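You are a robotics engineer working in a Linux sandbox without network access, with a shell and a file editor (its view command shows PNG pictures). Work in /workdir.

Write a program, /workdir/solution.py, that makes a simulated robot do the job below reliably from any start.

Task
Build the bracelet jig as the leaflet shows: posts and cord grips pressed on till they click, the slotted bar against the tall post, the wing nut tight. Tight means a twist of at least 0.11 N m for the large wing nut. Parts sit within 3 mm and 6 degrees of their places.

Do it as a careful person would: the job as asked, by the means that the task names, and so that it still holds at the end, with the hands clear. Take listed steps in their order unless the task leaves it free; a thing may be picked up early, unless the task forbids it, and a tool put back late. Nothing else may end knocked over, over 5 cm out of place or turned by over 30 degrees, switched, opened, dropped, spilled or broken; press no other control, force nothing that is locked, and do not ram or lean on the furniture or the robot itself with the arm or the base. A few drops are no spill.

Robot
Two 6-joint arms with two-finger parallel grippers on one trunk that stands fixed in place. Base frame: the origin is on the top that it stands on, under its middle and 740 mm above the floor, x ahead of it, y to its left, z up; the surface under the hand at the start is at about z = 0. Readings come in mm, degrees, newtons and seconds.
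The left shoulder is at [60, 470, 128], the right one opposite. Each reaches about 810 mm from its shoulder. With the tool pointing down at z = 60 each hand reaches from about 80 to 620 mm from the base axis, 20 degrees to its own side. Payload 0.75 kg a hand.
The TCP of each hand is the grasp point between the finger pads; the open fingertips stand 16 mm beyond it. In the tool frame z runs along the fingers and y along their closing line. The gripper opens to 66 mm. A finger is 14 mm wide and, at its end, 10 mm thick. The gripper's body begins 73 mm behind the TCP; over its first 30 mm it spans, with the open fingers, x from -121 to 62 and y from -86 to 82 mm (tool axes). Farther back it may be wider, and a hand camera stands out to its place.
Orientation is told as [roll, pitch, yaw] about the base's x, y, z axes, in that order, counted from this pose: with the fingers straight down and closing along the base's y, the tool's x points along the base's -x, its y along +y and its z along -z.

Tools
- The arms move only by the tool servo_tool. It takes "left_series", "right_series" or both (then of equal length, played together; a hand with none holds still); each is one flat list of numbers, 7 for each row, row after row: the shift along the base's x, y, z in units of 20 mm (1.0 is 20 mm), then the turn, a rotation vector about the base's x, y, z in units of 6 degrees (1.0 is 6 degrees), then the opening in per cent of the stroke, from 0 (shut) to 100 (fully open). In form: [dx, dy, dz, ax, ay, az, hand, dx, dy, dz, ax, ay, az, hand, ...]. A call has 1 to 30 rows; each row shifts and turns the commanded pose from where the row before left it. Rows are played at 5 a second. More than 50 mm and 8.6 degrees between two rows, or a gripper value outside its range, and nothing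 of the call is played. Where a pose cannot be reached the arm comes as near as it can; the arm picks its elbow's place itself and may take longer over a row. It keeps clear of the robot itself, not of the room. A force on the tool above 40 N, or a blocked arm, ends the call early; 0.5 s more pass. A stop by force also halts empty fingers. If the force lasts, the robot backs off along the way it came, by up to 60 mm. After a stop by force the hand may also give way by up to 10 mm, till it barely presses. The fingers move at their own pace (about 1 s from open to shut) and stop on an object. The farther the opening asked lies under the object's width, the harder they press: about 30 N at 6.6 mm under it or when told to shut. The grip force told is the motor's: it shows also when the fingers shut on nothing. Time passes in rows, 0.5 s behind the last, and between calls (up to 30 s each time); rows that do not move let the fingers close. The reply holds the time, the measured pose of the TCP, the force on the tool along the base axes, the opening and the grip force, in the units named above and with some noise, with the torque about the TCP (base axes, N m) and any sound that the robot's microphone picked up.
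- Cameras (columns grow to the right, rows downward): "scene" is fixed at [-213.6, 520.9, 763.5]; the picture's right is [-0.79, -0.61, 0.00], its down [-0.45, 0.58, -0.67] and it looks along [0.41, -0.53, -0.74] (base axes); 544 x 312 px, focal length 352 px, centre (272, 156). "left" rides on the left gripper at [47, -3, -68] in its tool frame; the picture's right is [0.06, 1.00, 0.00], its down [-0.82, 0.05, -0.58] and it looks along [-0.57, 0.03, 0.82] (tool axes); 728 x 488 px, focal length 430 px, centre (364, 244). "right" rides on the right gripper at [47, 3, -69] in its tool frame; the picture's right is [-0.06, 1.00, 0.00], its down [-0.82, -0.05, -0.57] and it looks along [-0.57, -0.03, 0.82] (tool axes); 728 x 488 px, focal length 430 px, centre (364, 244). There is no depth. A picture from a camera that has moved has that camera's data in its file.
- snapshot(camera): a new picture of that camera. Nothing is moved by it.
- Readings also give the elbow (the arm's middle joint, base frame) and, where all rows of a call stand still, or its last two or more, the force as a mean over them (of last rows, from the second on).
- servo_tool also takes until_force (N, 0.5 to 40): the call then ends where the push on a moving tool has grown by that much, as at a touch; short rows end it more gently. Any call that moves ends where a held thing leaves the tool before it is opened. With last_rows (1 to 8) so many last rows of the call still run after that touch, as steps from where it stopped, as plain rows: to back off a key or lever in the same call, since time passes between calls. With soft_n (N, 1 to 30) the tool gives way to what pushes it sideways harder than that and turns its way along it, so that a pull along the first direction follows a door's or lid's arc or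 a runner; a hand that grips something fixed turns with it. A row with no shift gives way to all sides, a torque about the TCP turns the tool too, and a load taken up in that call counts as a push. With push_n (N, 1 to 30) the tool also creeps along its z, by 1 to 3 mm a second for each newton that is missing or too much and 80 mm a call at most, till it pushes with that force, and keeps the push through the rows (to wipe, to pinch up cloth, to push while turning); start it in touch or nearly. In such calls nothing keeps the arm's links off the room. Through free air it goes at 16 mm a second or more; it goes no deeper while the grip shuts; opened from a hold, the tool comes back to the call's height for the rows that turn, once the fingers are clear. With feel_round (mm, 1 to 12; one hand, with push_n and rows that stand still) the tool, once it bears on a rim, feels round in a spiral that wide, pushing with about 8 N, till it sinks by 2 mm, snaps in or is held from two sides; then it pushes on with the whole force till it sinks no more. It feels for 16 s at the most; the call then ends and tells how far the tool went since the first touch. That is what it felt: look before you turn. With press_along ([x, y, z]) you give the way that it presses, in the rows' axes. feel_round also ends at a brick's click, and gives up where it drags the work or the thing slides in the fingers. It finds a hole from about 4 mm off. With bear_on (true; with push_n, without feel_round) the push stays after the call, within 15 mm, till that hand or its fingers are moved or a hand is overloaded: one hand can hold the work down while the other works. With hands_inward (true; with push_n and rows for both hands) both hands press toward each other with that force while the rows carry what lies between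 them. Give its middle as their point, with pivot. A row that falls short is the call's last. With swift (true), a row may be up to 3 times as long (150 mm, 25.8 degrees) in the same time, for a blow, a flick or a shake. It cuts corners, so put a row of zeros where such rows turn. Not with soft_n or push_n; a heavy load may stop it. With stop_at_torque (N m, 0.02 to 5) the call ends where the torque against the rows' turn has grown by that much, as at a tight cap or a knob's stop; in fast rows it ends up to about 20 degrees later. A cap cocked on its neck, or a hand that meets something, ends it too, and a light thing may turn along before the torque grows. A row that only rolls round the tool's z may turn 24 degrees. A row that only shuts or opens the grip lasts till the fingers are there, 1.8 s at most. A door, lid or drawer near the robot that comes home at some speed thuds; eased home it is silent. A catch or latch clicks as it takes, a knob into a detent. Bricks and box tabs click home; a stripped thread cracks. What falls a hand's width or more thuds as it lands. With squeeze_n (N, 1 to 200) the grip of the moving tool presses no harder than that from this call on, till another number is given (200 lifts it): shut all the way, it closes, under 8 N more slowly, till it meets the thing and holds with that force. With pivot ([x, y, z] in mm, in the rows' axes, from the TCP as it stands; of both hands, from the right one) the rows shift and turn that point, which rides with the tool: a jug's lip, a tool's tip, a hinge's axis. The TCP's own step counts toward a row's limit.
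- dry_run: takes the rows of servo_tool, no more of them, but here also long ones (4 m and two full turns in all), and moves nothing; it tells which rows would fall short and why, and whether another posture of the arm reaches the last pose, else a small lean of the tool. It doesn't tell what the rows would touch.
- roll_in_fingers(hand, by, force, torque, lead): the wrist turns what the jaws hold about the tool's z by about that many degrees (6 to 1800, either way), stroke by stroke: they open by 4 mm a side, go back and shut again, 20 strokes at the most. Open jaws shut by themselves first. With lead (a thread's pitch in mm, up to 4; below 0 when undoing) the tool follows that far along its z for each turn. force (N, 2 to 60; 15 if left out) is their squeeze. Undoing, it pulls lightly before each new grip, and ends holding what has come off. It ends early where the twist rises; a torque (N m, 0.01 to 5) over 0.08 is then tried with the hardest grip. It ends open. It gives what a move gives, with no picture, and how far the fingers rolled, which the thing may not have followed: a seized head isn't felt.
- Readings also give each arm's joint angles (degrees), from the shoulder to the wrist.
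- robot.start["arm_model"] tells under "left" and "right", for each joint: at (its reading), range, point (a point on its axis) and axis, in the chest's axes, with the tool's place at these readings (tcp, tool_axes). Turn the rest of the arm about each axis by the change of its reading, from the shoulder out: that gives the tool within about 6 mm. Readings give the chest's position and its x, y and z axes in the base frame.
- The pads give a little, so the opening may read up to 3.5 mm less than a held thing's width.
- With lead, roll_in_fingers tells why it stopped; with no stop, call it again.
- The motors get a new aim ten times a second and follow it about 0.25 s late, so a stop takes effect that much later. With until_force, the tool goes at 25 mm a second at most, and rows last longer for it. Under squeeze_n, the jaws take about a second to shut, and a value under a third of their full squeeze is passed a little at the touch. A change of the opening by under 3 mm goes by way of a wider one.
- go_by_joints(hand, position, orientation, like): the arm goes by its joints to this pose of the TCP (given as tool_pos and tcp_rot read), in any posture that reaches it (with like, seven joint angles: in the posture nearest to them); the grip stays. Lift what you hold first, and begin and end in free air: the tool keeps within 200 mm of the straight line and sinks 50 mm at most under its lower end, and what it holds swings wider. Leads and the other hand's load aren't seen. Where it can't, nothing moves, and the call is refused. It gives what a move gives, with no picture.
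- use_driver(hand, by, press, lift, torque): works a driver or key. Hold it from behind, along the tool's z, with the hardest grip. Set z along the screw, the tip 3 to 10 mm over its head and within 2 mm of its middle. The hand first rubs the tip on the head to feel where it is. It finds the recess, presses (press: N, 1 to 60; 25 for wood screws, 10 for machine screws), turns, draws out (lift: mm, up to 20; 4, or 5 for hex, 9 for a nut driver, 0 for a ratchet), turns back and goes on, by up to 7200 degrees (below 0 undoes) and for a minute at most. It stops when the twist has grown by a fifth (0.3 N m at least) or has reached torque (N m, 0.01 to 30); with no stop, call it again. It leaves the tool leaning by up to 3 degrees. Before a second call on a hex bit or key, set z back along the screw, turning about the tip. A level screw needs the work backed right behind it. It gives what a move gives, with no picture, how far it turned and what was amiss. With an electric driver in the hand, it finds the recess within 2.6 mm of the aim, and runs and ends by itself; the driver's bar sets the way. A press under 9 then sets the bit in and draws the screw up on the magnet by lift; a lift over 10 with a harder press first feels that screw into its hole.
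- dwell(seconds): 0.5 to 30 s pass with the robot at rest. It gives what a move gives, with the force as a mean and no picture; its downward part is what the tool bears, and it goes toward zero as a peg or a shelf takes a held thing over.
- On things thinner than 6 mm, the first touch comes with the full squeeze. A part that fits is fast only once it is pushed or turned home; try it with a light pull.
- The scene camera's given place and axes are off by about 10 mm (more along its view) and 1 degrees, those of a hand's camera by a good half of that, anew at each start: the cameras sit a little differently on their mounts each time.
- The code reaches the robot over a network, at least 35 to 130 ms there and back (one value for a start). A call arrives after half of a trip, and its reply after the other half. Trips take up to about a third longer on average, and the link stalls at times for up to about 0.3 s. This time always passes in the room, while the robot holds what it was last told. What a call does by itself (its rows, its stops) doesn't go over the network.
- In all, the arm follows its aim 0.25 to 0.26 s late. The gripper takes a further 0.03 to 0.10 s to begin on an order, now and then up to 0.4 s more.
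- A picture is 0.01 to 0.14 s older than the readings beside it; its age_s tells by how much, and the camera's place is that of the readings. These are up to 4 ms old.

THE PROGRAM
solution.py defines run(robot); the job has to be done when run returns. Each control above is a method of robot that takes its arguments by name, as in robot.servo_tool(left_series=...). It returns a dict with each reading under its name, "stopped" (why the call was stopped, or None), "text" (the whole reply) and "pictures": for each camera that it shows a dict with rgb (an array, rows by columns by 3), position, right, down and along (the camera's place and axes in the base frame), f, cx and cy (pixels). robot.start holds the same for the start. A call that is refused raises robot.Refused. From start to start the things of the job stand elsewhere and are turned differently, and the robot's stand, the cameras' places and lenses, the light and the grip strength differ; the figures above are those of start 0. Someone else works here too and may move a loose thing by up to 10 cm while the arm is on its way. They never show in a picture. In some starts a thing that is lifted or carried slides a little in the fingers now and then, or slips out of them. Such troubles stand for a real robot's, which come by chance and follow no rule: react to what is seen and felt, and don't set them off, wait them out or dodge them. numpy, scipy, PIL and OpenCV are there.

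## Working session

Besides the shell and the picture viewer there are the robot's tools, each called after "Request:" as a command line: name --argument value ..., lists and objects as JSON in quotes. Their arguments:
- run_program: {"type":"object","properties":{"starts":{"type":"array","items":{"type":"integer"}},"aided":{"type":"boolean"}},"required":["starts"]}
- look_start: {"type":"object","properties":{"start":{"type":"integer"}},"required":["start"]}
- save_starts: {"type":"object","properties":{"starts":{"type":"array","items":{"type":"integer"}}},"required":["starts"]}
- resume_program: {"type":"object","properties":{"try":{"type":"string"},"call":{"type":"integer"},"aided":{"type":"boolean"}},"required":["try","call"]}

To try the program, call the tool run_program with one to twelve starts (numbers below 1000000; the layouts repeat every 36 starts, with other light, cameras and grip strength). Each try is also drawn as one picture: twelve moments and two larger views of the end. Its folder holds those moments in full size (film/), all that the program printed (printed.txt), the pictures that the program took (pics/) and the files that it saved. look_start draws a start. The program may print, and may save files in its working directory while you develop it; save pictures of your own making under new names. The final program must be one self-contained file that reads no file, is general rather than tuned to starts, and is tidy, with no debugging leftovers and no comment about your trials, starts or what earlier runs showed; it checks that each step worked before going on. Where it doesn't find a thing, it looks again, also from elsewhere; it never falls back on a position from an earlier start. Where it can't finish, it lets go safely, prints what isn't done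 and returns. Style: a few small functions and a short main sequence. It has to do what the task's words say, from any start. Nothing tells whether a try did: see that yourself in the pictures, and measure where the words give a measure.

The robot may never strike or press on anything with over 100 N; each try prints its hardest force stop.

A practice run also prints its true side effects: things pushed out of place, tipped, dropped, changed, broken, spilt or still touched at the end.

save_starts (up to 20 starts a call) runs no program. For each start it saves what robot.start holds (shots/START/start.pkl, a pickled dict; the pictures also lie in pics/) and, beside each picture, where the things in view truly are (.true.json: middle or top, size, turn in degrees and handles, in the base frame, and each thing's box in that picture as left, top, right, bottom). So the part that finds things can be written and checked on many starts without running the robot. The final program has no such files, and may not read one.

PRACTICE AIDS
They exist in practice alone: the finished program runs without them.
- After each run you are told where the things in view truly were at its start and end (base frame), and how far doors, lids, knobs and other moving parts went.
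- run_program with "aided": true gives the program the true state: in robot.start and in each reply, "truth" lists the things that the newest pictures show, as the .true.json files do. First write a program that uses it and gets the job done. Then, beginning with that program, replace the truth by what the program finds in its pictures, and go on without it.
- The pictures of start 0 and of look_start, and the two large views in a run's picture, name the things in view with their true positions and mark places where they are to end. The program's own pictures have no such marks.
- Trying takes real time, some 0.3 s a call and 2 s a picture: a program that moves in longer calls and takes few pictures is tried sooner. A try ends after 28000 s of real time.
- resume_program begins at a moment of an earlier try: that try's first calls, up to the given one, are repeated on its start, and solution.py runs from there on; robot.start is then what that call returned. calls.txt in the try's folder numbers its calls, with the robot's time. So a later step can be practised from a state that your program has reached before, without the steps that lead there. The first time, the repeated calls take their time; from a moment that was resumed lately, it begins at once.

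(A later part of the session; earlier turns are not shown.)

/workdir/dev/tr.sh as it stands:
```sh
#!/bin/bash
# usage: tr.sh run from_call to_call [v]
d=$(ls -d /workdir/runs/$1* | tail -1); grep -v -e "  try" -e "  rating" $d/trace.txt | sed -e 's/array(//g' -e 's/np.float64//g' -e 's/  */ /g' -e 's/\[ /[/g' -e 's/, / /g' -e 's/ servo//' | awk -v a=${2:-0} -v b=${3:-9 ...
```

```bash
cd /workdir/dev; cat src/j_fit.py
```

```text
# Fitting parts

def line_up(world, arm, seat, height, drop=0):
    """Brings the held part to a height over a seat in the base's frame, allowing for the arc of a dip by drop."""
    for looks in range(5):
        look(world, arm, "base")
        goal = world.place("base") @ seat @ inv(arm.grip)
        lever = levers(arm.side, arm.joints, arm.grip)[1]
        hover = pose(lever / lever[2] * drop) @ lifted(goal, height)
        miss = gap(hover @ arm.grip, arm.tool() @ arm.grip)
        trace("miss", miss)  #dev
        if np.hypot(*miss[:2]) < 0.7 + 0.1 * looks and -2.5 < miss[2] < 3.5 and np.abs(miss[3:]).max() < 2:
            break
        arm.settle(hover, arm.grip)
        arm.bear(0)
    return goal


def carry_over(world, arm, seat, height):
    over = lifted(world.place("base") @ seat @ inv(arm.grip), height)
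    if arm.held == "bar":
        over = min((over @ flat(0, y) for y in (-50, 50)),
                   key=lambda m: strain(arm.side, m) - min(clearance(world, m[None], hand_spheres(42)), 40) / 20)
    travel(world, arm, over)


def enter(world, name, entry, depth=2):
    """Fetches a part and lowers it till it has sunk below the tops of its pegs, which stand entry over the seat."""
    arm, seat = fetch(world, name, seats_for(world, name))
    carry_over(world, arm, seat, entry + 24)
    for x, y in (0, 0), (0, 0), (1.4, 0), (-1.4, 0), (0, 1.4), (0, -1.4), (0, 0):
        goal = line_up(world, arm, flat(x, y) @ seat, entry, 5)
        for _ in range(2):
            arm.dip(((arm.tool() - goal) @ arm.grip)[2, 3] - entry + 5)
            height = ((arm.tool() - goal) @ arm.grip)[2, 3]
            trace("enter", name, ((arm.tool() - goal) @ arm.grip)[:3, 3])  #dev
            if height < entry - depth:
                arm.held = None
                world.join(name, seat)
                return arm, height
        arm.dip(-8)
        world.put("base", world.place("base"), 3)
    raise Trouble(f"the {name} did not go onto its seat")


def check_seat(world, arm, name):
    """Looks whether a part is on its seat and notes where it is. Gives its shift and turn from its place."""
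    seat = seats_for(world, name)[0]
    starts, doubt = [world.seats.get(name, seat) if name == "bar" else seat], spread(2, 1.5, 1.5, 1.5, 1.5, 3)
    if name == "wing nut":
        starts = [world.seats.get(name, lifted(seat, 4)) @ flat(0, 0, 0, yaw) for yaw in range(0, 180, 20)]
        doubt = spread(0.3, 0.3, 2, 0.5, 0.5, 12)
    world.put("base", world.place("base"), 5)
    base = look(world, arm, "base")
    score, seen = world.sight_seated(name, base, starts, doubt) if base else (0, seat)
    miss = gap(seat, seen)
    trace("SEATED", name, score, miss)  #dev
    if score < 0.65 or np.hypot(miss[0] * (name != "bar"), miss[1]) > 4 or miss[2] < -3.5:
        raise Trouble(f"the {name} is not on its seat")
    if name == "bar":
        seat = starts[0]
    elif name == "short post":
        seat = seat @ flat(*miss[:2], 0, miss[5])
    elif name == "wing nut":
        seat = seat @ flat(0, 0, max(miss[2], 0), yaw_of(seen))
    world.join(name, seat)
    return miss


def approach(world, name):
    """Brings the best placed hand over a part's seat. Gives the arm, and its pose for holding the part there."""
    seats = seats_for(world, name)
    costs = hold_costs(world, name, world.place("base") @ seats, True)
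    seat, column = cheapest(costs)
    arm, k = hold_of(world, name, column)
    hold = seats[seat] @ GRASPS[name][k].tool
    if np.isinf(costs.min()):
        raise Trouble(f"the {name} on the jig is out of reach")
    take_turn(world, arm)
    arm.opening = min(GRASPS[name][k].width + 16, 66)
    travel(world, arm, lifted(world.place("base") @ hold, 45))
    return arm, hold


def take_hold(world, arm, hold):
    """Shuts the fingers on a part of the jig."""
    for height in 20, 0:
        arm.settle(lifted(world.place("base") @ hold, height), sideways=1, height=1.5)
        if height:
            look(world, arm, "base")
    arm.clicks = 0
    arm.set_fingers(0)


def press(world, arm, name):
    """Presses harder and harder till the part clicks, and lets go of it."""
    for push in 14, 22, 30:
        arm.bear(push)
        trace("press", name, push, arm.clicks)  #dev
        if arm.clicks:
            world.clicked.add(name)
            break
    arm.bear(0)
    let_go(arm)


def press_on(world, name):
    """Presses a post onto its dowels, or a cord grip onto its post; with no click, takes it anew and presses again."""
    if name not in world.seats:
        arm, height = enter(world, name, 12 if "post" in name else 10)
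        arm.slide(lifted(arm.tool(), -height), pace=3)
        press(world, arm, name)
        check_seat(world, arm, name)
    for _ in range(3):
        if name in world.clicked:
            return
        arm, hold = approach(world, name)
        take_hold(world, arm, lifted(hold, max(check_seat(world, arm, name)[2], 0)))
        press(world, arm, name)
        miss = check_seat(world, arm, name)
    if name not in world.clicked and miss[2] > 0.6:
        raise Trouble(f"the {name} does not click home")


def bar_gap(world, arm):
    """Looks how far the bar stands off the tall post, by trying one gap after the other on the whole jig's outline."""
    view, place, scores = View(arm, *arm.snapshot()), world.place("base"), {}
    keep(world, arm, "base")  #dev
    doubt = world.doubt(view, place) + level_doubt(place, 5, 3, 0.3, 0.3)
    for space in 0, 1, 2, 3, 5, 7, 9, 12, 15:
        world.join("bar", SEATS["bar"] @ flat(space, 0))
        scores[space] = max(world.sight("base", view, place @ flat(x, 0), place, doubt, WIDE[k:]).score
                            for x, k in ((0, 1), (0, 3), (-space, 3)))
    space = max(scores, key=scores.get)
    trace("GAP", space, np.array(list(scores.values())))  #dev
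    world.join("bar", SEATS["bar"] @ flat(space, 0))
    check_seat(world, arm, "bar")
    return space


def push_bar(world):
    """Till a look shows the bar against the tall post, takes hold of it and slides it there."""
    for allowed in 1, 1, 2, 2:
        if (space := bar_gap(world, approach(world, "short post")[0])) <= allowed:
            return
        arm, hold = approach(world, "bar")
        take_hold(world, arm, lifted(hold, 1))
        arm.slide(pose(-(space + 4) * world.place("base")[:3, 0]) @ arm.tool(), pace=2)
        let_go(arm)
    raise Trouble("the bar does not stay against the tall post")


def lay_bar(world, name):
    """Lays the bar over the two pins, a little off the tall post, and slides it up against that."""
    if name not in world.seats:
        arm, seat = fetch(world, name, seats_for(world, name) @ flat(5, 0))
        carry_over(world, arm, seat, 48)
        arm.slide(lifted(line_up(world, arm, seat, 28), 4), pace=3)
        look(world, arm, None)
        for height in 4, -1:
            arm.slide(world.place("base") @ seat @ pose((-8, 0, height)) @ inv(arm.grip), pace=2)
        world.join(name, SEATS[name])
        let_go(arm)
    push_bar(world)


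def lay_washer(world, name):
    if name not in world.seats:
        arm, _ = enter(world, name, 13, 3)
        let_go(arm)
        check_seat(world, arm, name)


def free_nut(arm):
    """Opens the fingers, wide only once their tips are off the washer."""
    if arm.opening == 0:
        arm.bear(0)
        arm.set_fingers(arm.width + 6)
        arm.dip(-3)
    arm.set_fingers(48)


def grip_hub(world, arm):
    """Opens, turns the wrist back, and takes the nut anew by its hub. Gives how high the nut stands over its seat."""
    for _ in range(4):
        free_nut(arm)
        arm.roll(-50 - arm.joints[5])
        height = check_seat(world, arm, "wing nut")[2]
        hub = world.place("base") @ world.seats["wing nut"]
        goal = min((hub @ flat(0, 0, 0, flip) @ HUB for flip in (0, 180)), key=lambda m: abs(arm.joints_at(m)[5] + 65))
        arm.roll(arm.joints_at(goal)[5] - arm.joints[5])
        far = (arm.tool() - goal)[2, 3] > 15
        arm.settle(lifted(goal, 5 * far), pose((0, 0, 10)), sideways=1, height=1.6)
        if not far:
            arm.set_fingers(0)
            trace("hub", arm.width, gap(goal, arm.tool()))  #dev
            if 8 < arm.width < 16:
                arm.bear(10)
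                if (goal - arm.tool())[2, 3] < 3.5:
                    return height
    raise Trouble("the fingers miss the nut's hub")


def stroke(arm):
    """Turns the nut as far as the wrist goes. True if it has met resistance."""
    return not arm.roll(150 - arm.joints[5], stop_at_torque=0.08)


def tighten(arm):
    """Turns on in small steps till the twist is high, or no longer grows much, and gives it as a mean over three."""
    arm.bear(16)
    twists, means = [0, 0], [0]
    while len(means) < 20 and means[-1] < 0.27 and sum(mean > 0.2 for mean in means) < 5:
        arm.roll(3.5)
        twists.append(arm.twist())
        means.append(np.mean(twists[-3:]))
    trace("twists", np.array(twists), max(means))  #dev
    return max(means)


def run_down(world, arm):
    """Turns the nut down till it is about to clamp the bar."""
    for _ in range(24):
        height = grip_hub(world, arm)
        stroke(arm)
        if height < 2.6:
            free_nut(arm)
            return let_go(arm, 48)
    raise Trouble("the wing nut does not go down")


def screw_on(world, name):
    """Starts the nut by its wings, then runs it down and tightens it by its hub, pushing so the jig stays put."""
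    if name in world.seats:
        arm, _ = approach(world, name)
    else:
        arm, height = enter(world, name, 10, 2.2)
        world.join(name, lifted(SEATS[name], height))
        arm.dip(max(height - 4, 1))
        arm.bear(8)
        arm.roll(min(90, 160 - arm.joints[5]), stop_at_torque=0.1)
    run_down(world, arm)
    push_bar(world)
    (arm, _), down = approach(world, name), False
    for _ in range(16):
        height = grip_hub(world, arm)
        if not down:
            down = stroke(arm)
        elif (twist := tighten(arm)) > 0.21 and height < 2.5:
            free_nut(arm)
            return let_go(arm, 48)
        else:
            down = twist > 0.13
    raise Trouble("the wing nut does not get tight")


# The job

STEPS = {"tall post": press_on, "bar": lay_bar, "washer": lay_washer, "wing nut": screw_on,
         "short post": press_on, "red grip": press_on, "green grip": press_on}


def rise(arm):
    """Lets go and draws the hand up; where the arm cannot go that way, outward, or else a little toward its home."""
    ways = (lambda: let_go(arm, 48 if arm.width < 16 else None), lambda: arm.slide(lifted(outward(arm.tool(), 40), 20)),
            lambda: arm.play(swing(arm, arm.tool(), arm.home)[1:4]))
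    arm.bear(0)
    for way in ways:
        with contextlib.suppress(Trouble):
            return way()


def free_hands(world):
    """After a mishap: puts back what a hand still holds and draws the hands up."""
    for arm in world.arms:
        if arm.held and arm.width > 1.5:
            try:
                arm.slide(lifted(arm.tool(), 15))
                travel(world, arm, lifted(arm.origin @ inv(arm.grip), 30))
                name = arm.held
                set_down(arm, arm.origin)
                world.put(name, arm.origin, 15)
            except Trouble as trouble:
                print(trouble)
        if arm.tool()[2, 3] < 150 or arm.held:
            rise(arm)
        arm.set_fingers(66)


def take_stock(world):
    """Finds the loose parts. One that was last in a hand is looked for on its seat first."""
    doubtful = [name for name in STEPS if name in world.handled and name not in [*world.now, *world.done]]
    for name in set(doubtful) - {"bar"}:
        world.join(name, None)
    survey(world, [name for name in LOOSE if name not in world.done + doubtful])
    for name in doubtful:
        try:
            check_seat(world, approach(world, name)[0], name)
        except Trouble:
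            world.join(name, None)
            survey(world, [name])


def build(world):
    """Takes up the job from where it stands."""
    free_hands(world)
    take_stock(world)
    checkpoint(world)  #dev
    right_base(world)
    place_base(world, [name for name in STEPS if name not in world.done])
    for name, step in STEPS.items():
        if name not in world.done:
            step(world, name)
            world.done.append(name)
            checkpoint(world)  #dev


def withdraw(world):
    free_hands(world)
    for arm in world.arms:
        park(world, arm)


def attempt(task, world, times):
    """Tries a task till it ends without trouble."""
    for _ in range(times):
        try:
            return task(world)
        except Exception as trouble:
            trace("TROUBLE", trouble if isinstance(trouble, Trouble) else __import__("traceback").format_exc())  #dev
            print(trouble)


def run(robot):
    robot = SPY[0] = Spy(robot)  #dev
    world = World([Arm(robot, side) for side in SIDES])
    attempt(build, world, 16)
    attempt(withdraw, world, 3)
    left = [name for name in STEPS if name not in world.done]
    print("Not done: " + ", ".join(left) if left else "The jig is built.")
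```

```bash
cd /workdir/dev; W=170 ./tr.sh 084_start1011 335 400; echo ......; W=170 ./tr.sh 084_start1011 400 520 | head -80
```

```text
[338] look base ([0.8  0.69]) [0.5  -0.03 0.22 0.08 0.28 -0.43]))
[338] truth ruledjigba:[262,59,27]y-106t0z[0,54]
[338] SEATED wing nut 0.84 [-0.03 -0.16 1.26 0.5 0.13 -111.45]
[342] hub 11.2 [1.48 0.28 0.48 -0.02 0.22 0.37]
 #344 l n27 d[0. 0. -0.] {'stop_at_torque': 0.08} -> [246.2 13.4 66.1] [3.1 -0.5 144.8] F[0.0 3.3 13.7] Tz-0.01 w11.2 
[350] look base ([0.83 0.72]) [-0.3  -0.21 -0.02 0.02 -0.07 -0.06]))
[350] truth ruledjigba:[262,60,27]y-105t0z[0,54]
[350] SEATED wing nut 0.83 [0.21 -0.19 0.38 0.09 -0.1 -109.72]
[357] hub 10.4 [0.8 0.71 -1.34 -0.08 0.33 -0.25]
 #359 l n27 d[0. 0. -0.] {'stop_at_torque': 0.08} -> [245.4 14.9 67.3] [-2.0 -2.6 -108.6] F[-2.4 5.4 0.1] Tz-0.01 w10.1 stopped in row 11 (left hand): the torque grew by 
[365] look base ([0.52 0.69]) [-1.49 -0.06 0.46 0.05 -0.04 0.02]))
[365] truth ruledjigba:[262,61,27]y-105t0z[0,54]
[365] TROUBLE the base is not where it was
[365] CHECKPOINT [-0.9 0.3 -0.2 3.4 1.7 -0.7 -0.3 0.1 0.1 0.3 -0.4 -0. ] [0.7 0.2 -0.4 -1.2 1.2 -2.3 -0.1 -0.1 0.1 -0.2 -0.6 -0.1]
[370] travel left [200. 65. 240.] 18.0
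[372] travel left [200. 340. 240.] 18.0
[374] travel left [115. 300. 240.] 18.0
[376] travel left [145. 205. 240.] 18.0
[379] travel left [145. 35. 240.] 18.0
[381] travel left [260. 470. 240.] 18.0
[384] travel right [200. -65. 240.] 18.0
[386] travel right [200. -340. 240.] 18.0
[388] travel right [115. -300. 240.] 18.0
[390] travel right [145. -205. 240.] 18.0
[393] travel right [145. -35. 240.] 18.0
[395] found base False 0.69
[395] travel right [260. -470. 240.] 18.0
[398] travel left [245. 35. 240.] 18.0
[400] travel left [245. 310. 240.] 18.0
......
[400] travel left [245. 310. 240.] 18.0
[402] travel left [160. 270. 240.] 18.0
[404] travel left [190. 175. 240.] 18.0
[407] travel left [190. 5. 240.] 18.0
[409] travel left [260. 470. 240.] 18.0
[411] travel right [245. -35. 240.] 18.0
[413] travel right [245. -310. 240.] 18.0
[415] travel right [160. -270. 240.] 18.0
[417] travel right [190. -175. 240.] 18.0
[420] travel right [190. -5. 240.] 18.0
[422] found base [256.44 60.3 60.42 -57.85 178.92] 0.76
[422] travel right [260. -470. 240.] 18.0
[424] travel left [200. 65. 240.] 18.0
[426] travel left [200. 340. 240.] 18.0
[428] travel left [115. 300. 240.] 18.0
[430] travel left [145. 205. 240.] 18.0
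[433] travel left [145. 35. 240.] 18.0
[435] travel left [260. 470. 240.] 18.0
[438] travel right [200. -65. 240.] 18.0
[440] travel right [200. -340. 240.] 18.0
[442] travel right [115. -300. 240.] 18.0
[444] travel right [145. -205. 240.] 18.0
[447] travel right [145. -35. 240.] 18.0
[449] found wing nut False 0.69
[449] travel right [260. -470. 240.] 18.0
[452] travel left [245. 35. 240.] 18.0
[454] travel left [245. 310. 240.] 18.0
[456] travel left [160. 270. 240.] 18.0
[458] travel left [190. 175. 240.] 18.0
[461] travel left [190. 5. 240.] 18.0
[463] travel left [260. 470. 240.] 18.0
[465] travel right [245. -35. 240.] 18.0
[467] travel right [245. -310. 240.] 18.0
[469] travel right [160. -270. 240.] 18.0
[471] travel right [190. -175. 240.] 18.0
[474] travel right [190. -5. 240.] 18.0
[476] found wing nut False 0.69
[476] travel right [260. -470. 240.] 18.0
[478] travel left [190. 110. 240.] 18.0
[480] travel left [190. 385. 240.] 18.0
[482] travel left [105. 345. 240.] 18.0
[484] travel left [135. 250. 240.] 18.0
[487] travel left [135. 80. 240.] 18.0
[489] travel left [260. 470. 240.] 18.0
[492] travel right [190. -110. 240.] 18.0
[494] travel right [190. -385. 240.] 18.0
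[496] travel right [105. -345. 240.] 18.0
[498] travel right [135. -250. 240.] 18.0
[501] travel right [135. -80. 240.] 18.0
[503] found wing nut False 0.69
[503] TROUBLE not found: wing nut
[503] CHECKPOINT [-0.9 0.3 -0.2 3.4 1.7 -0.7 -0.4 0.1 0. 0.3 -0.3 -0. ] [0.7 0.2 -0.4 -1.2 1.2 -2.4 -0. -0.2 0.1 -0.2 -0.6 -0.1]
[505] travel right [260. -470. 240.] 18.0
```

```bash
cd /workdir/dev; W=170 ./tr.sh 084_start1024 130 300 | head -120; cat oo.py; cat t_lk.py
```

```text
[131] held bar [0.91 0.91 0.91] [0.13 0. 0.14 0.49 0.28 0.09]
[131] look base ([0.87 0.38]) [0.03 1.02 -0.3  0.16 0.16 -0.2 ]))
[131] truth ruledjigba:[183,28,27]y-30t0z[0,54] slottedjig:[221,65,92]y-30t0z[81,104]
[131] miss [0.67 51.06 23.51 0.26 0.17 -0.04]
[142] held bar [0.91 0.91 0.92] [-0.05 0.02 -0.31 -0.13 -0.35 -0.04]
[142] look base ([0.83 0.1 ]) [-0.06 -0.01 0.19 0.14 -0.05 0.21]))
[142] truth ruledjigba:[183,28,27]y-30t0z[0,54] slottedjig:[195,21,71]y-30t0z[59,82]
[142] miss [-0.76 -0. 1.05 -0.11 -0.1 -0.09]
[144] held bar [0.91 0.91 0.91] [-0.19 -0.02 0.05 -0.02 -0.04 0.01]
[144] look None None
[144] truth slottedjig:[195,21,45]y-30t0z[34,57]
[148] travel left [260. 470. 240.] 18.0
[150] travel right [271.1 -15.52 121.65] 18.0
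[153] GAP 0 [0.69 0.66 0.65 0.63 0.61 0.56 0.55 0.51 0.5 ]
[154] look base ([0.58 0.76]) [-2.85 0.11 -0.64 0.48 -0.49 -0.37]))
[154] truth ruledjigba:[180,30,27]y-30t0z[0,54]
[154] TROUBLE the base is not where it was
[154] CHECKPOINT [-1.2 0.3 -0.8 3.4 -0.7 -0.3 -0.2 0. -0. 0.1 -0.4 -0. ] [-1.2 -0.1 -0.3 2.5 -0.1 0.4 -0.1 -0.1 0. -0.1 -0.5 0. ]
[159] travel right [260. -470. 240.] 18.0
[161] travel left [200. 65. 240.] 18.0
[163] travel left [200. 340. 240.] 18.0
[165] travel left [115. 300. 240.] 18.0
[167] travel left [145. 205. 240.] 18.0
[170] travel left [145. 35. 240.] 18.0
[172] travel left [260. 470. 240.] 18.0
[175] travel right [200. -65. 240.] 18.0
[177] travel right [200. -340. 240.] 18.0
[179] travel right [115. -300. 240.] 18.0
[181] travel right [145. -205. 240.] 18.0
[184] travel right [145. -35. 240.] 18.0
[186] found base [182.87 32.48 0. -30.01 0. ] 0.88
[186] travel right [260. -470. 240.] 18.0
[189] travel left [194.99 25.47 93.3 ] 18.0
[193] look base ([0.91 0.77]) [1.81 0.27 -0.04 0.04 -0.17 0.05]))
[193] truth ruledjigba:[180,30,27]y-30t0z[0,54]
[193] SEATED bar 0.97 [-0.47 0.17 0.02 0.3 -0.57 0.13]
[193] CHECKPOINT [-1.2 0.3 -0.7 3.4 -0.7 -0.3 -0.3 -0.1 -0.1 0.1 -0.5 -0. ] [-1.2 -0.1 -0.3 2.4 -0.1 0.4 -0.1 -0. 0. -0.1 -0.5 0. ]
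[193] travel left [260. 470. 240.] 18.0
[196] travel right [268.09 -12.98 121.64] 18.0
[199] GAP 0 [0.88 0.84 0.81 0.8 0.79 0.77 0.76 0.75 0.74]
[200] look base ([0.5  0.76]) [1.31 -0.43 -0.69 0.56 -0.53 -0.38]))
[200] truth ruledjigba:[180,30,27]y-30t0z[0,54]
[200] TROUBLE the base is not where it was
[200] CHECKPOINT [-1.2 0.3 -0.8 3.4 -0.8 -0.3 -0.3 -0.1 -0.1 0.1 -0.5 -0. ] [-1.2 -0. -0.3 2.4 -0.1 0.4 -0.1 -0. 0. -0.1 -0.5 0. ]
[205] travel right [260. -470. 240.] 18.0
[207] travel left [200. 65. 240.] 18.0
[209] travel left [200. 340. 240.] 18.0
[211] travel left [115. 300. 240.] 18.0
[213] travel left [145. 205. 240.] 18.0
[216] travel left [145. 35. 240.] 18.0
[218] travel left [260. 470. 240.] 18.0
[221] travel right [200. -65. 240.] 18.0
[223] travel right [200. -340. 240.] 18.0
[225] travel right [115. -300. 240.] 18.0
[227] travel right [145. -205. 240.] 18.0
[230] travel right [145. -35. 240.] 18.0
[232] found base [182.55 32.95 0. -30.05 0. ] 0.9
[232] travel right [260. -470. 240.] 18.0
[235] travel left [194.67 25.94 93.3 ] 18.0
[239] look base ([0.91 0.73]) [2.09 0.34 0.07 0.11 -0.09 0.12]))
[239] truth ruledjigba:[180,30,27]y-30t0z[0,54]
[239] SEATED bar 0.94 [-1.45 0.08 0.04 -0.11 -0.06 0.09]
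[239] CHECKPOINT [-1.2 0.3 -0.7 3.4 -0.8 -0.3 -0.3 -0.1 -0.1 0.1 -0.5 -0. ] [-1.2 -0. -0.4 2.5 -0.1 0.4 -0.1 0. 0. -0.1 -0.5 0. ]
[239] travel left [260. 470. 240.] 18.0
[242] travel right [268.1 -12.65 121.63] 18.0
[245] GAP 0 [0.51 0.48 0.46 0.46 0.45 0.44 0.44 0.43 0.42]
[246] look base ([0.48 0.76]) [1.58 -0.3  -0.49 0.56 -0.56 -0.38]))
[246] truth ruledjigba:[180,30,27]y-30t0z[0,54]
[246] TROUBLE the base is not where it was
[246] CHECKPOINT [-1.2 0.3 -0.7 3.4 -0.8 -0.2 -0.3 -0.1 -0.1 0.1 -0.5 -0. ] [-1.2 -0. -0.4 2.5 -0.1 0.4 -0.1 -0. 0. -0.1 -0.5 0. ]
[251] travel right [260. -470. 240.] 18.0
[253] travel left [200. 65. 240.] 18.0
[255] travel left [200. 340. 240.] 18.0
[257] travel left [115. 300. 240.] 18.0
[259] travel left [145. 205. 240.] 18.0
[262] travel left [145. 35. 240.] 18.0
[264] travel left [260. 470. 240.] 18.0
[267] travel right [200. -65. 240.] 18.0
[269] travel right [200. -340. 240.] 18.0
[271] travel right [115. -300. 240.] 18.0
[273] travel right [145. -205. 240.] 18.0
[276] travel right [145. -35. 240.] 18.0
[278] found base [182.45 32.94 0. -30.06 0. ] 0.9
[278] travel right [260. -470. 240.] 18.0
[281] travel left [194.56 25.93 93.3 ] 18.0
[285] look base ([0.91 0.74]) [2.21 0.16 -0.08 0.01 -0.17 0.02]))
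[285] truth ruledjigba:[180,30,27]y-30t0z[0,54]
[285] SEATED bar 0.97 [-0.61 0.1 -0.07 -0.1 -0.54 0.1 ]
[285] CHECKPOINT [-1.2 0.3 -0.7 3.4 -0.8 -0.3 -0.4 -0.1 -0.2 0.1 -0.5 -0. ] [-1.2 -0. -0.4 2.5 -0.1 0.4 -0.1 0. 0. -0.1 -0.5 0. ]
[285] travel left [260. 470. 240.] 18.0
[288] travel right [267.88 -12.92 121.63] 18.0
[291] GAP 0 [0.74 0.71 0.69 0.68 0.66 0.65 0.64 0.64 0.63]
[292] look base ([0.68 0.79]) [1.66 -0.27 -0.69 0.27 -0.49 -0.26]))
[292] truth ruledjigba:[180,30,27]y-30t0z[0,54]
[292] SEATED bar 0.58 [-0.43 -0.89 3.02 2.02 1.26 0.58]
[292] TROUBLE the bar is not on its seat
[292] CHECKPOINT [-1.2 0.3 -0.7 3.4 -0.8 -0.2 -0.4 -0.2 -0.2 0.1 -0.5 -0. ] [-1.3 -0. -0.4 2.5 -0.1 0.4 -0.2 -0.1 0. -0.2 -0.5 0. ]
[297] travel right [260. -470. 240.] 18.0
import sys,glob
from PIL import Image,ImageDraw
d=sorted(glob.glob('/workdir/runs/'+sys.argv[1]+'*'))[-1];sc=float(sys.argv[2]);ims=[]
for n in sys.argv[3:]:
    im=Image.open(f'{d}/o{int(n):03d}.jpg').convert('RGB');im=im.resize((int(728*sc),int(488*sc)),Image.LANCZOS);ImageDraw.Draw(im).text((3,3),n,fill=(255,0,255));ims.append(im)
w,h=ims[0].size;c=min(1600//w,len(ims));o=Image.new('RGB',(c*w,h*((len(ims)+c-1)//c)))
for k,im in enumerate(ims): o.paste(im,(k%c*w,k//c*h))
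o.save('m.png')
# replay looks offline: t_lk.py RUN:call ...
import sys
exec(open('/workdir/dev/dv.py').read())
ims=[]
for arg in sys.argv[1:]:
  r,ns=arg.split(':');d=sorted(glob.glob(f'/workdir/runs/{r}*'))[-1];files=sorted(glob.glob(d+'/pics/*.png'))[3:]
  for n in map(int,ns.split(',')):
    L=pickle.load(open(f'{d}/lk{n:03d}.pkl','rb'));w=restore(None,f'{d}/lk{n:03d}.pkl');a=w.arms[L['side']=='right'];p=loadpic(files[L['pic']-1])
    a.snapshot=lambda:(a.joints,p);got=[];shot=lambda w,v,n,s:got.append((v,s));t=time.time()
    try: look(w,a,L['name'])
    except Trouble as e: print('TROUBLE',e)
    v,s=got[0];m=w.place(L['name']);print(arg[:14],n,round(time.time()-t,1),m[:3,3],m[2,:3])
    if s: ims.append(cv2.resize(overlay(v,[(w.shapes[L['name']],s.m)],3),(260,200)))
sheet(ims,W=1320)
```

```bash
cd /workdir/dev; python3 oo.py 084_start1024 1 154 200; cp m.png m1.png; python3 oo.py 084_start1011 1 350 365; cp m.png m2.png; cat src/c_view.py src/d_search.py
```

```text
# Seeing

WIDE = 40, 25, 14, 7, 4


def ramp(x, lo, hi):
    return np.clip((x - lo) / (hi - lo), 0, 1)


def bluest(picture):
    """The table's colour: it is the bluest thing in sight."""
    pixels = picture["rgb"][::4, ::4].reshape(-1, 3).astype(float)
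    pixels = pixels[pixels.min(1) > 60]
    blue = pixels[:, 2] / pixels[:, 0]
    return np.median(pixels[blue >= np.quantile(blue, 0.9) * 0.96], axis=0)


def told_pose(picture):
    m = pose(picture["position"])
    m[:3, :3] = Rotation.from_matrix(np.c_[picture["right"], picture["down"], picture["along"]]).as_matrix()
    return m


class View:
    """One picture of a hand's camera, with how well each pixel's colour fits each material."""

    def __init__(self, arm, joints, picture):
        self.arm, self.joints, self.held, self.fingers = arm, joints, arm.held, fingers(round(arm.width))
        self.rgb, self.table_colour = picture["rgb"].astype(np.float32), arm.table_colour
        self.f, self.centre = picture["f"], np.array([picture["cx"], picture["cy"]]) - 0.5
        r, g, b = cv2.split(np.log((cv2.GaussianBlur(self.rgb, (0, 0), 0.6) + 6) / (self.table_colour + 6)))
        warm, pink, light = r - b, r - g, (r + g + b) / 3
        grey = ramp(light, -0.3, -0.55) * ramp(warm, 0.03, 0.12) * ramp(warm, 0.42, 0.3)
        dark = np.maximum(grey, ramp(light, -0.65, -1.0) * ramp(warm, 0.55, 0.4)) * ramp(np.abs(pink), 0.45, 0.3)
        red, green = ramp(pink - 0.5 * (g - b), 0.4, 0.65), ramp(g - np.maximum(r, b), 0.15, 0.35)
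        glaring = ramp(self.rgb[..., 0], 238, 250) * ramp(self.rgb[..., 2], 253, 246) * ramp(g - b, 0.05, 0.12)
        wood = np.maximum(ramp(warm, 0.18, 0.34), glaring) * (1 - dark) * (1 - red) * (1 - green)
        table = np.clip(1 - wood - dark - red - green, 0, 1)
        bands = ramp(pink, 0.27, 0.45), ramp(pink, 0.13, 0.03) * ramp(g - b, 0.08, 0.16)
        self.paper, self.black = warm > 0.11, (light < -1) & (np.abs(warm) < 0.45) & (np.abs(pink) < 0.3)
        fits = [table, wood, wood, red, green, *bands, dark, 1 - red - green, dark, 1 - dark]
        self.fits = np.dstack(fits).astype(np.float16)

    def camera(self):
        return self.arm.camera(self.joints)

    def project(self, p):
        return p[..., :2] / np.maximum(p[..., 2:], 1) * self.f + self.centre

    def rays(self, uv):
        return np.c_[(uv - self.centre) / self.f, np.ones(len(uv))]

    def ground(self, uv, height):
        """Where the pixels' rays meet a level plane."""
        camera = self.camera()
        rays = self.rays(uv) @ camera[:3, :3].T
        return camera[:2, 3] + rays[:, :2] * (camera[2, 3] - height) / np.maximum(-rays[:, 2:], 0.01)

    def inside(self, uv, margin=2):
        return ((uv > margin) & (uv < np.array(self.rgb.shape[1::-1]) - 1 - margin)).all(-1)

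    def mask(self, bodies, margin):
        """1 where the bodies (shape, pose in the camera's frame) cover the picture."""
        image = np.zeros(self.rgb.shape[:2], np.float32)
        for shape, m in bodies:
            for _, corners in shape.solids:
                corners = apply(m, corners)
                if corners[:, 2].min() > 1:
                    cv2.fillConvexPoly(image, cv2.convexHull(self.project(corners).round().astype(np.int32)), 1)
        return cv2.dilate(image, np.ones((2 * margin + 1, 2 * margin + 1)))

    def inland(self):
        """How many pixels away the table's colour is."""
        return cv2.distanceTransform((self.fits[..., TABLE] < 0.5).astype(np.uint8), cv2.DIST_L2, 3)

    def colour_of(self, shape):
        """How much each pixel looks like the shape; bare steel is told by its small lights and shades."""
        materials = set(shape.material)
        if materials != {STEEL}:
            telling = list(materials - {STEEL, BEECH, HOLE} or materials)
            return np.minimum(self.fits[..., telling].sum(2, np.float32), 1)
        grey = cv2.GaussianBlur(np.log(self.rgb.mean(2) + 30), (0, 0), 0.8)
        speckle = ramp(np.sqrt(np.abs(cv2.cornerMinEigenVal(grey, 7))), 0.012, 0.04)
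        return speckle.astype(np.float32) * self.fits[..., STEEL] * (self.inland() < 12)


def sample(image, uv):
    uv = uv.astype(np.float32)
    return cv2.remap(image, uv[..., 0], uv[..., 1], cv2.INTER_LINEAR, borderMode=cv2.BORDER_REPLICATE)


def visible_edges(view, shape, m, others):
    """The shape's edge points that the camera sees: index, pixel, pixel step along the edge, material on each side."""
    p = apply(m, shape.point)
    front1, front2 = (((n @ m[:3, :3].T) * p).sum(1) < 0 for n in (shape.n1, shape.n2))
    sharp = (shape.n1 * shape.n2).sum(1) < 0.88
    uv = view.project(p)
    i = np.flatnonzero(((front1 != front2) | (front1 & sharp)) & view.inside(uv) & (p[:, 2] > 20))
    step = view.project(p[i] + shape.along[i] @ m[:3, :3].T) - uv[i]
    across = unit(step[:, ::-1] * [1, -1])
    seen = cast([(shape, m), *others], view.rays(np.vstack([uv[i], uv[i] - 1.5 * across, uv[i] + 1.5 * across])))
    depth, material, normal = (np.split(a, 3) for a in seen)
    alike = (material[1] == material[2]) & (((normal[1] * normal[2]).sum(1) > 0.9) | (material[1] == FINGER))
    keep = (depth[0] > p[i, 2] - 0.5) & (np.minimum(depth[1], depth[2]) > p[i, 2] * 0.9) & ~alike
    return i[keep], uv[i][keep], step[keep], np.c_[material[1], material[2]][keep]


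def edge_strength(view, uv, step, sides, reach):
    """For each edge point, how much the picture looks like that edge at each pixel offset across it."""
    across = unit(step[:, ::-1] * [1, -1])
    line = uv[:, None] + np.arange(-reach - 2, reach + 3)[:, None] * across[:, None]
    colour = sum(sample(view.rgb, line + k * step[:, None]) for k in (-0.4, -0.2, 0, 0.2, 0.4)) / 5
    slope = np.linalg.norm(colour[:, 3:-1] - colour[:, 1:-3], axis=2)
    slope /= np.sqrt(colour[:, 2:-2].mean(2) + 20) * 0.12 * np.sqrt(view.table_colour.mean() / 170)
    u, v = np.clip(line.round().astype(int), 0, np.array(view.rgb.shape[1::-1]) - 1).transpose(2, 0, 1)
    near, far = (view.fits[v, u, sides[:, k, None]] for k in (0, 1))
    tinted = (sides != STEEL).all(1)[:, None]
    near, far = (np.where((sides[:, k, None] == TABLE) & tinted, 1 - other, own)
                 for k, own, other in ((0, near, far), (1, far, near)))
    return slope / (slope + 30) * (0.1 + near[:, :-4] * far[:, 4:]) * view.inside(line[:, 2:-2], 0), across


def peaks(strength):
    """Offsets (to a fraction of a pixel) and heights of the local maxima in each row."""
    a, b, c = strength[:, :-2], strength[:, 1:-1], strength[:, 2:]
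    top = (b > a) & (b >= c)
    offset = np.arange(b.shape[1]) - b.shape[1] // 2 + top * 0.5 * (a - c) / np.minimum(a - 2 * b + c, -1e-9)
    return offset, b * top


def pixel_rates(view, m, points, across):
    """How far each point moves across its edge in the picture for each of the six ways to nudge the pose."""
    p = apply(m, points)
    way = view.f / p[:, 2:] * np.c_[across, -(across * p[:, :2]).sum(1) / p[:, 2]] @ m[:3, :3]
    return np.c_[way, np.radians(np.cross(points, way))]


def fit(view, shape, m, prior, doubt, others=(), reaches=(14, 7, 4)):
    """Moves the pose m (in the camera's frame) till the shape's edges lie on the picture's.

    doubt is the covariance of the prior pose. Gives the pose, the share of edge points that found an edge,
    and the information that the picture holds about the pose.
    """
    stiff = inv(doubt)
    for reach in reaches:
        i, uv, step, sides = visible_edges(view, shape, m, others)
        if len(i) < 8:
            return m, 0.0, 0 * stiff
        strength, across = edge_strength(view, uv, step, sides, reach)
        offset, height = peaks(strength)
        length = np.minimum(np.linalg.norm(step, axis=1), 8) / 25
        for width in np.geomspace(reach / 2, max(reach / 6, 0.7), 5):
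            miss = offset - ((view.project(apply(m, shape.point[i])) - uv) * across).sum(1)[:, None]
            odds = height ** 2 * np.exp(-0.5 * (miss / width) ** 2)
            found = odds.sum(1) / (odds.sum(1) + 0.01)
            pull = (odds * miss).sum(1) / (odds.sum(1) + 1e-9)
            rates = pixel_rates(view, m, shape.point[i], across)
            weighted = rates.T * (length * found / min(width, 1.5) ** 2)
            sure = weighted @ rates
            m = nudge(m, np.linalg.solve(sure + stiff, weighted @ pull - stiff @ gap(prior, m)))
    return m, float(np.average(found, weights=length)), sure


def outline_contrast(view, own, hidden, shape, lie, places, width):
    """For many places (x, y, yaw) at once: how much more the part's colour shows inside its outline than outside."""
    size = np.linalg.norm(shape.along, axis=1)
    i = np.searchsorted(np.cumsum(size), np.linspace(0.002, 0.998, 130) * size.sum())
    point, n1, n2 = apply(lie, shape.point[i]), shape.n1[i] @ lie[:3, :3].T, shape.n2[i] @ lie[:3, :3].T
    m = np.tile(np.eye(4), (len(places), 1, 1))
    c, s = np.cos(np.radians(places[:, 2])), np.sin(np.radians(places[:, 2]))
    m[:, 0, 0], m[:, 0, 1], m[:, 1, 0], m[:, 1, 1], m[:, :2, 3] = c, -s, s, c, places[:, :2]
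    m = inv(view.camera()) @ m
    eyes = -np.einsum("hji,hj->hi", m[:, :3, :3], m[:, :3, 3])
    outline = (eyes @ n1.T > (point * n1).sum(1)) != (eyes @ n2.T > (point * n2).sum(1))
    m, shown, value = m[:, :3].astype(np.float32), outline.astype(np.float32), 0
    for sign in (1, -1):
        probe = np.c_[point - sign * width * unit(n1 + n2), np.ones(len(i))].astype(np.float32)
        uv = view.project((m @ probe.T).transpose(0, 2, 1))
        shown *= view.inside(uv) * (1 - sample(hidden, uv))
        value = value + sign * sample(own, uv)
    return (value * shown).sum(1) / (0.7 * shown.sum(1) + 0.3 * outline.sum(1))


def search(maps, shape, lie, places, keep):
    """The best few (score, pose) for a part that rests in a given way, starting from seed places (x, y, yaw).

    maps holds, for each view to be used: the view, where it shows the part's colour, and where it is hidden.
    """
    rng = np.random.default_rng(0)
    extent = np.ptp(shape.point, axis=0).max()
    width = min(7, extent / 8)
    for count in (40, 20, 10, keep):
        score = sum(outline_contrast(*each, shape, lie, places, width) for each in maps)
        best = []
        for _ in range(count):
            best.append((score.max(), *places[score.argmax()]))
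            d = places - best[-1][1:]
            apart = np.hypot(np.hypot(d[:, 0], d[:, 1]), np.radians((d[:, 2] + 90) % 180 - 90) * extent / 2)
            score[apart < (1.5 * width if count > keep else extent / 4)] = -1
        places = np.array(best)[:, 1:]
        jitter = rng.normal(size=(400 // count, count, 3)) * width * [0.8, 0.8, 100 / extent]
        places, width = np.vstack([places, *(places + jitter)]), max(width * 0.7, 2)
    return [(score, flat(x, y, 0, yaw) @ lie) for score, x, y, yaw in best]


def seed_places(view, own, hidden, height, extent):
    """Places (x, y, yaw) under the pixels that have a part's colour and lie near the table's colour."""
    v, u = np.nonzero(((own > 0.5) & (hidden < 0.5) & (view.inland() < 45))[::2, ::2])
    ground = view.ground(2.0 * np.c_[u, v], height)
    ground = ground[np.abs(ground).max(1) < 520]
    ground = ground[np.unique(ground // min(10, extent / 7) @ [1, 1000], return_index=True)[1]]
    ground = ground[::len(ground) // 900 + 1]
    yaws = np.arange(0, 180, 15 if extent > 80 else 30)
    return np.c_[np.repeat(ground, len(yaws), 0), np.tile(yaws, len(ground))]


def lone_specks(view, own, hidden, height):
    """The two (score, place) where a small speckled patch best stands alone on the table."""
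    own, clutter = own * (1 - hidden), np.maximum(own, 1 - view.fits[..., TABLE]) * (1 - hidden)
    lone, found = cv2.GaussianBlur(own, (0, 0), 9) - 2 * cv2.blur(clutter, (91, 91)), []
    for _ in range(2):
        _, score, _, pixel = cv2.minMaxLoc(lone)
        found.append((score, flat(*view.ground(np.array([pixel]), height)[0])))
        cv2.circle(lone, pixel, 40, -1, -1)
    return found


def agreement(view, shape, m, others):
    """How well the picture's colours match the part's (the worst of its materials), and how much of it shows."""
    uv = np.clip(view.project(apply(m, shape.point)), -100, 2 * view.centre + 100)
    grid = np.stack(np.meshgrid(*np.linspace(uv.min(0), uv.max(0), 30).T), -1).reshape(-1, 2)
    depth, material, _ = cast([(shape, m)], view.rays(grid))
    grid, depth, material = (a[np.isfinite(depth)] for a in (grid, depth, material))
    shown = view.inside(grid) & (cast(others, view.rays(grid))[0] > depth)
    if len(grid):
        shown &= (material == DARK) | (sample(view.black.astype(np.float32), grid[None])[0] < 0.5)
    u, v = grid[shown].round().astype(int).T
    match = view.fits[v, u, material[shown]]
    scores = [match[material[shown] == k].mean() for k in set(material[shown]) if (material[shown] == k).sum() > 12]
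    return min(scores, default=0), shown.sum() / max(len(shown), 1)
```

View /workdir/dev/m1.png

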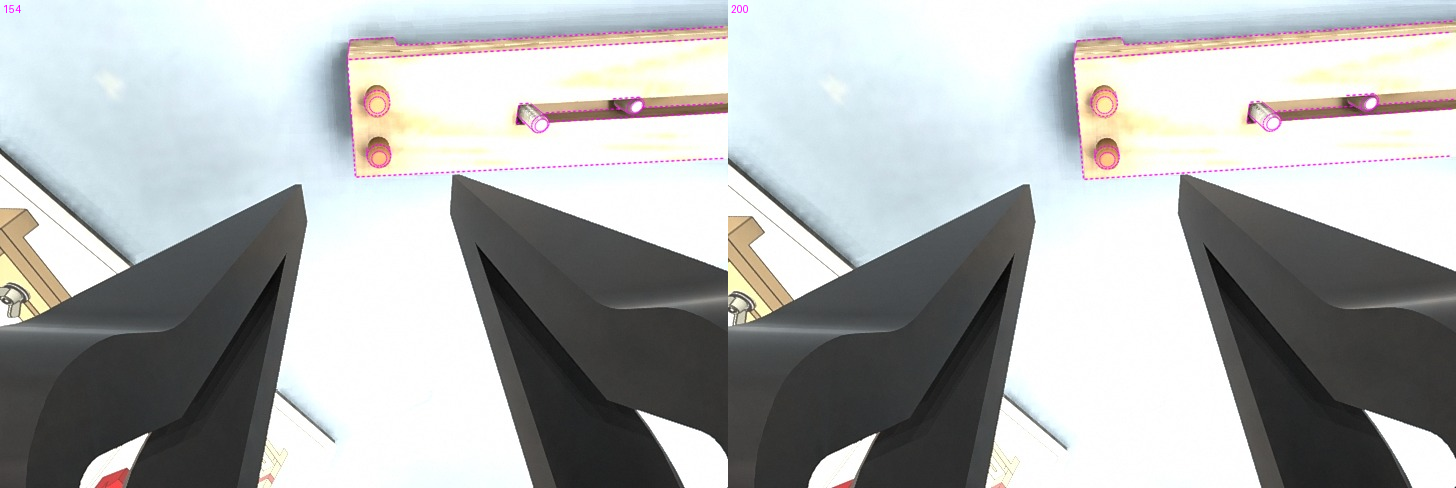

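View /workdir/dev/m2.png

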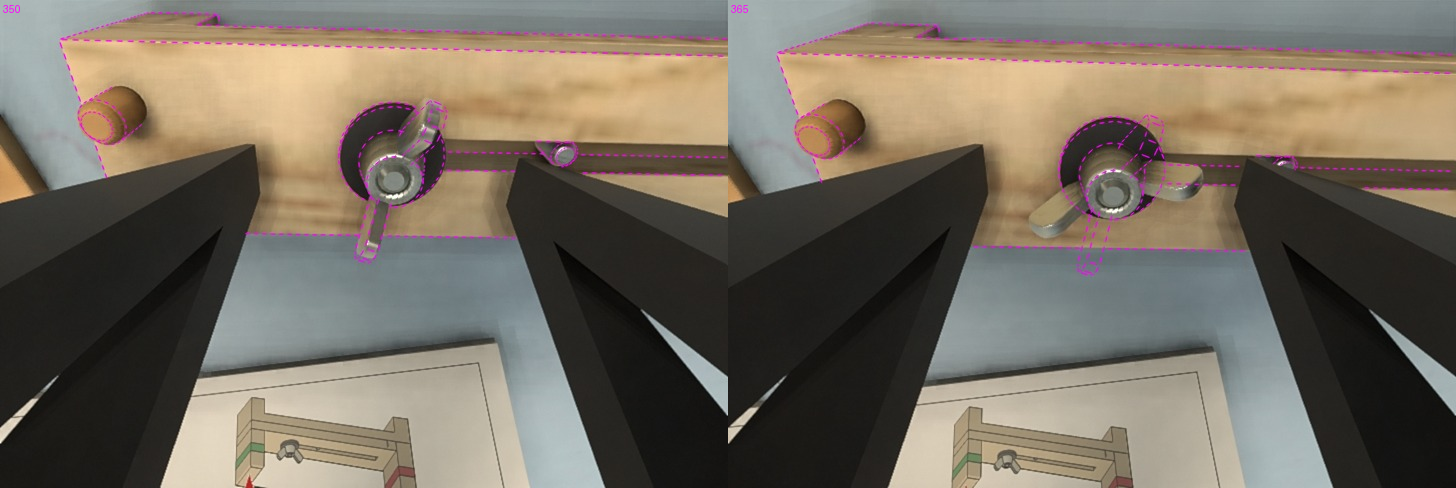

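```bash
cd /workdir/dev; cat dv.py | head -60; cat t_side2.py | head -40; grep -n "TABLE, " src/a_shapes.py; ls ../runs/084_start1011 | grep -v "^o\|^lk" | head -40
```

```text
import pickle,json,glob,os,sys,time
os.environ['OMP_NUM_THREADS']='1';os.environ['OPENBLAS_NUM_THREADS']='1'
for f in sorted(glob.glob('/workdir/dev/src/*.py'))+['/workdir/dev/hooks.py']: exec(compile(open(f).read(),f,'exec'))
cv2.setNumThreads(1)
from PIL import Image
def loadpic(path):
    d=json.load(open(path.replace('.png','.json')));d['rgb']=np.array(Image.open(path).convert('RGB'));return d
def sheet(ims,out='/workdir/dev/m.png',W=1600):
    x=y=h=0;pos=[]
    for i in ims:
        if x+i.shape[1]>W and x: x=0;y+=h;h=0
        pos.append((x,y));x+=i.shape[1]+2;h=max(h,i.shape[0]+2)
    im=Image.new('RGB',(W,y+h))
    for i,p in zip(ims,pos): im.paste(Image.fromarray(np.ascontiguousarray(i)),p)
    im.save(out)
NAMES={'ruled jig base':'base','slotted jig bar':'bar','nylon washer':'washer','tall jig post':'tall post','large wing nut':'wing nut','short jig post':'short post','hardware rest':'rest','jig leaflet':'leaflet'}
def truth_poses(things,start=0):
    out={}
    for t in things:
        n=NAMES.get(t['name'])
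        if t['name']=='cord grip': n='red grip' if (t['centre'][1]>0)!=(start%36 in(7,23)) else 'green grip'
        if n: out[n]=flat(t['centre'][0],t['centre'][1],t['foot_top_z'][0],t['yaw'])
    return out
exec(open('/workdir/dev/dv.py').read())
trace=lambda *a:None
def survey_views(d,w,n,count=10):
    log=pickle.load(open(d+'/calls.pkl','rb')) if os.path.exists(d+'/calls.pkl') else None
    snaps=[int(l.split()[0]) for l in open(d+'/calls.txt') if 'snapshot' in l]
    files=sorted(glob.glob(d+'/pics/*.png'))[3:];k=sum(s<=n for s in snaps);out=[]
    st={s:loadpic(f'{d}/pics/000_{s}.png') for s in SIDES}
    for f in files[k-count:k]:
        p=loadpic(f);a=w.arms['right' in f.split('/')[-1]]
        tool=told_pose(p)@NOM[d,a.side];a.held=None;a.width=66
        out.append(View(a,joints_for(a.side,tool),p))
    return out
NOM={}
def nominal(d,w):
    for f in sorted(glob.glob(d+'/lk*.pkl')):
        L=pickle.load(open(f,'rb'));s=L['side']
        if (d,s) in NOM: continue
        files=sorted(glob.glob(d+'/pics/*.png'))[3:];p=loadpic(files[L['pic']-1])
        NOM[d,s]=inv(told_pose(p))@chain(s,L['arms'][s=='right']['joints'])[-1]
if __name__=='__main__':
  for r,n in [('070_start222',216),('070_start232',414),('069_start228',184),('068_start224',439),('068_start218',265),('068_start220',360),('068_start228',487),('068_start228',238),('068_start224',364),('068_start222',174),('068_start226',162)]:
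    d='/workdir/runs/'+r;f=f'{d}/ck{n:03d}.pkl'
    if not os.path.exists(f): print(r,n,'none');continue
    w=restore(None,f);nominal(d,w)
    if len([k for k in NOM if k[0]==d])<2: print('skip');continue
    V=survey_views(d,w,n);m=w.place('bar');o=m@pose((0,0,11.3),(180,0,0));res=[]
    for v in V:
        s=w.track('bar',v);t=s and w.track('bar',v,o)
        if s and t and max(s.score,t.score)>.6: res.append(f'{s.score:.2f}/{t.score:.2f}({s.shown:.1f})')
    print(r,n,round(float(tilt_of(m)),1),*res)
21:TABLE, WOOD, BEECH, RED, GREEN, RED_BAND, GREEN_BAND, DARK, STEEL, FINGER, HOLE = range(11)
calls.txt
ck028.pkl
ck048.pkl
ck066.pkl
ck109.pkl
ck144.pkl
ck166.pkl
ck365.pkl
ck503.pkl
film
film.png
pics
printed.txt
solution.py
trace.txt
```

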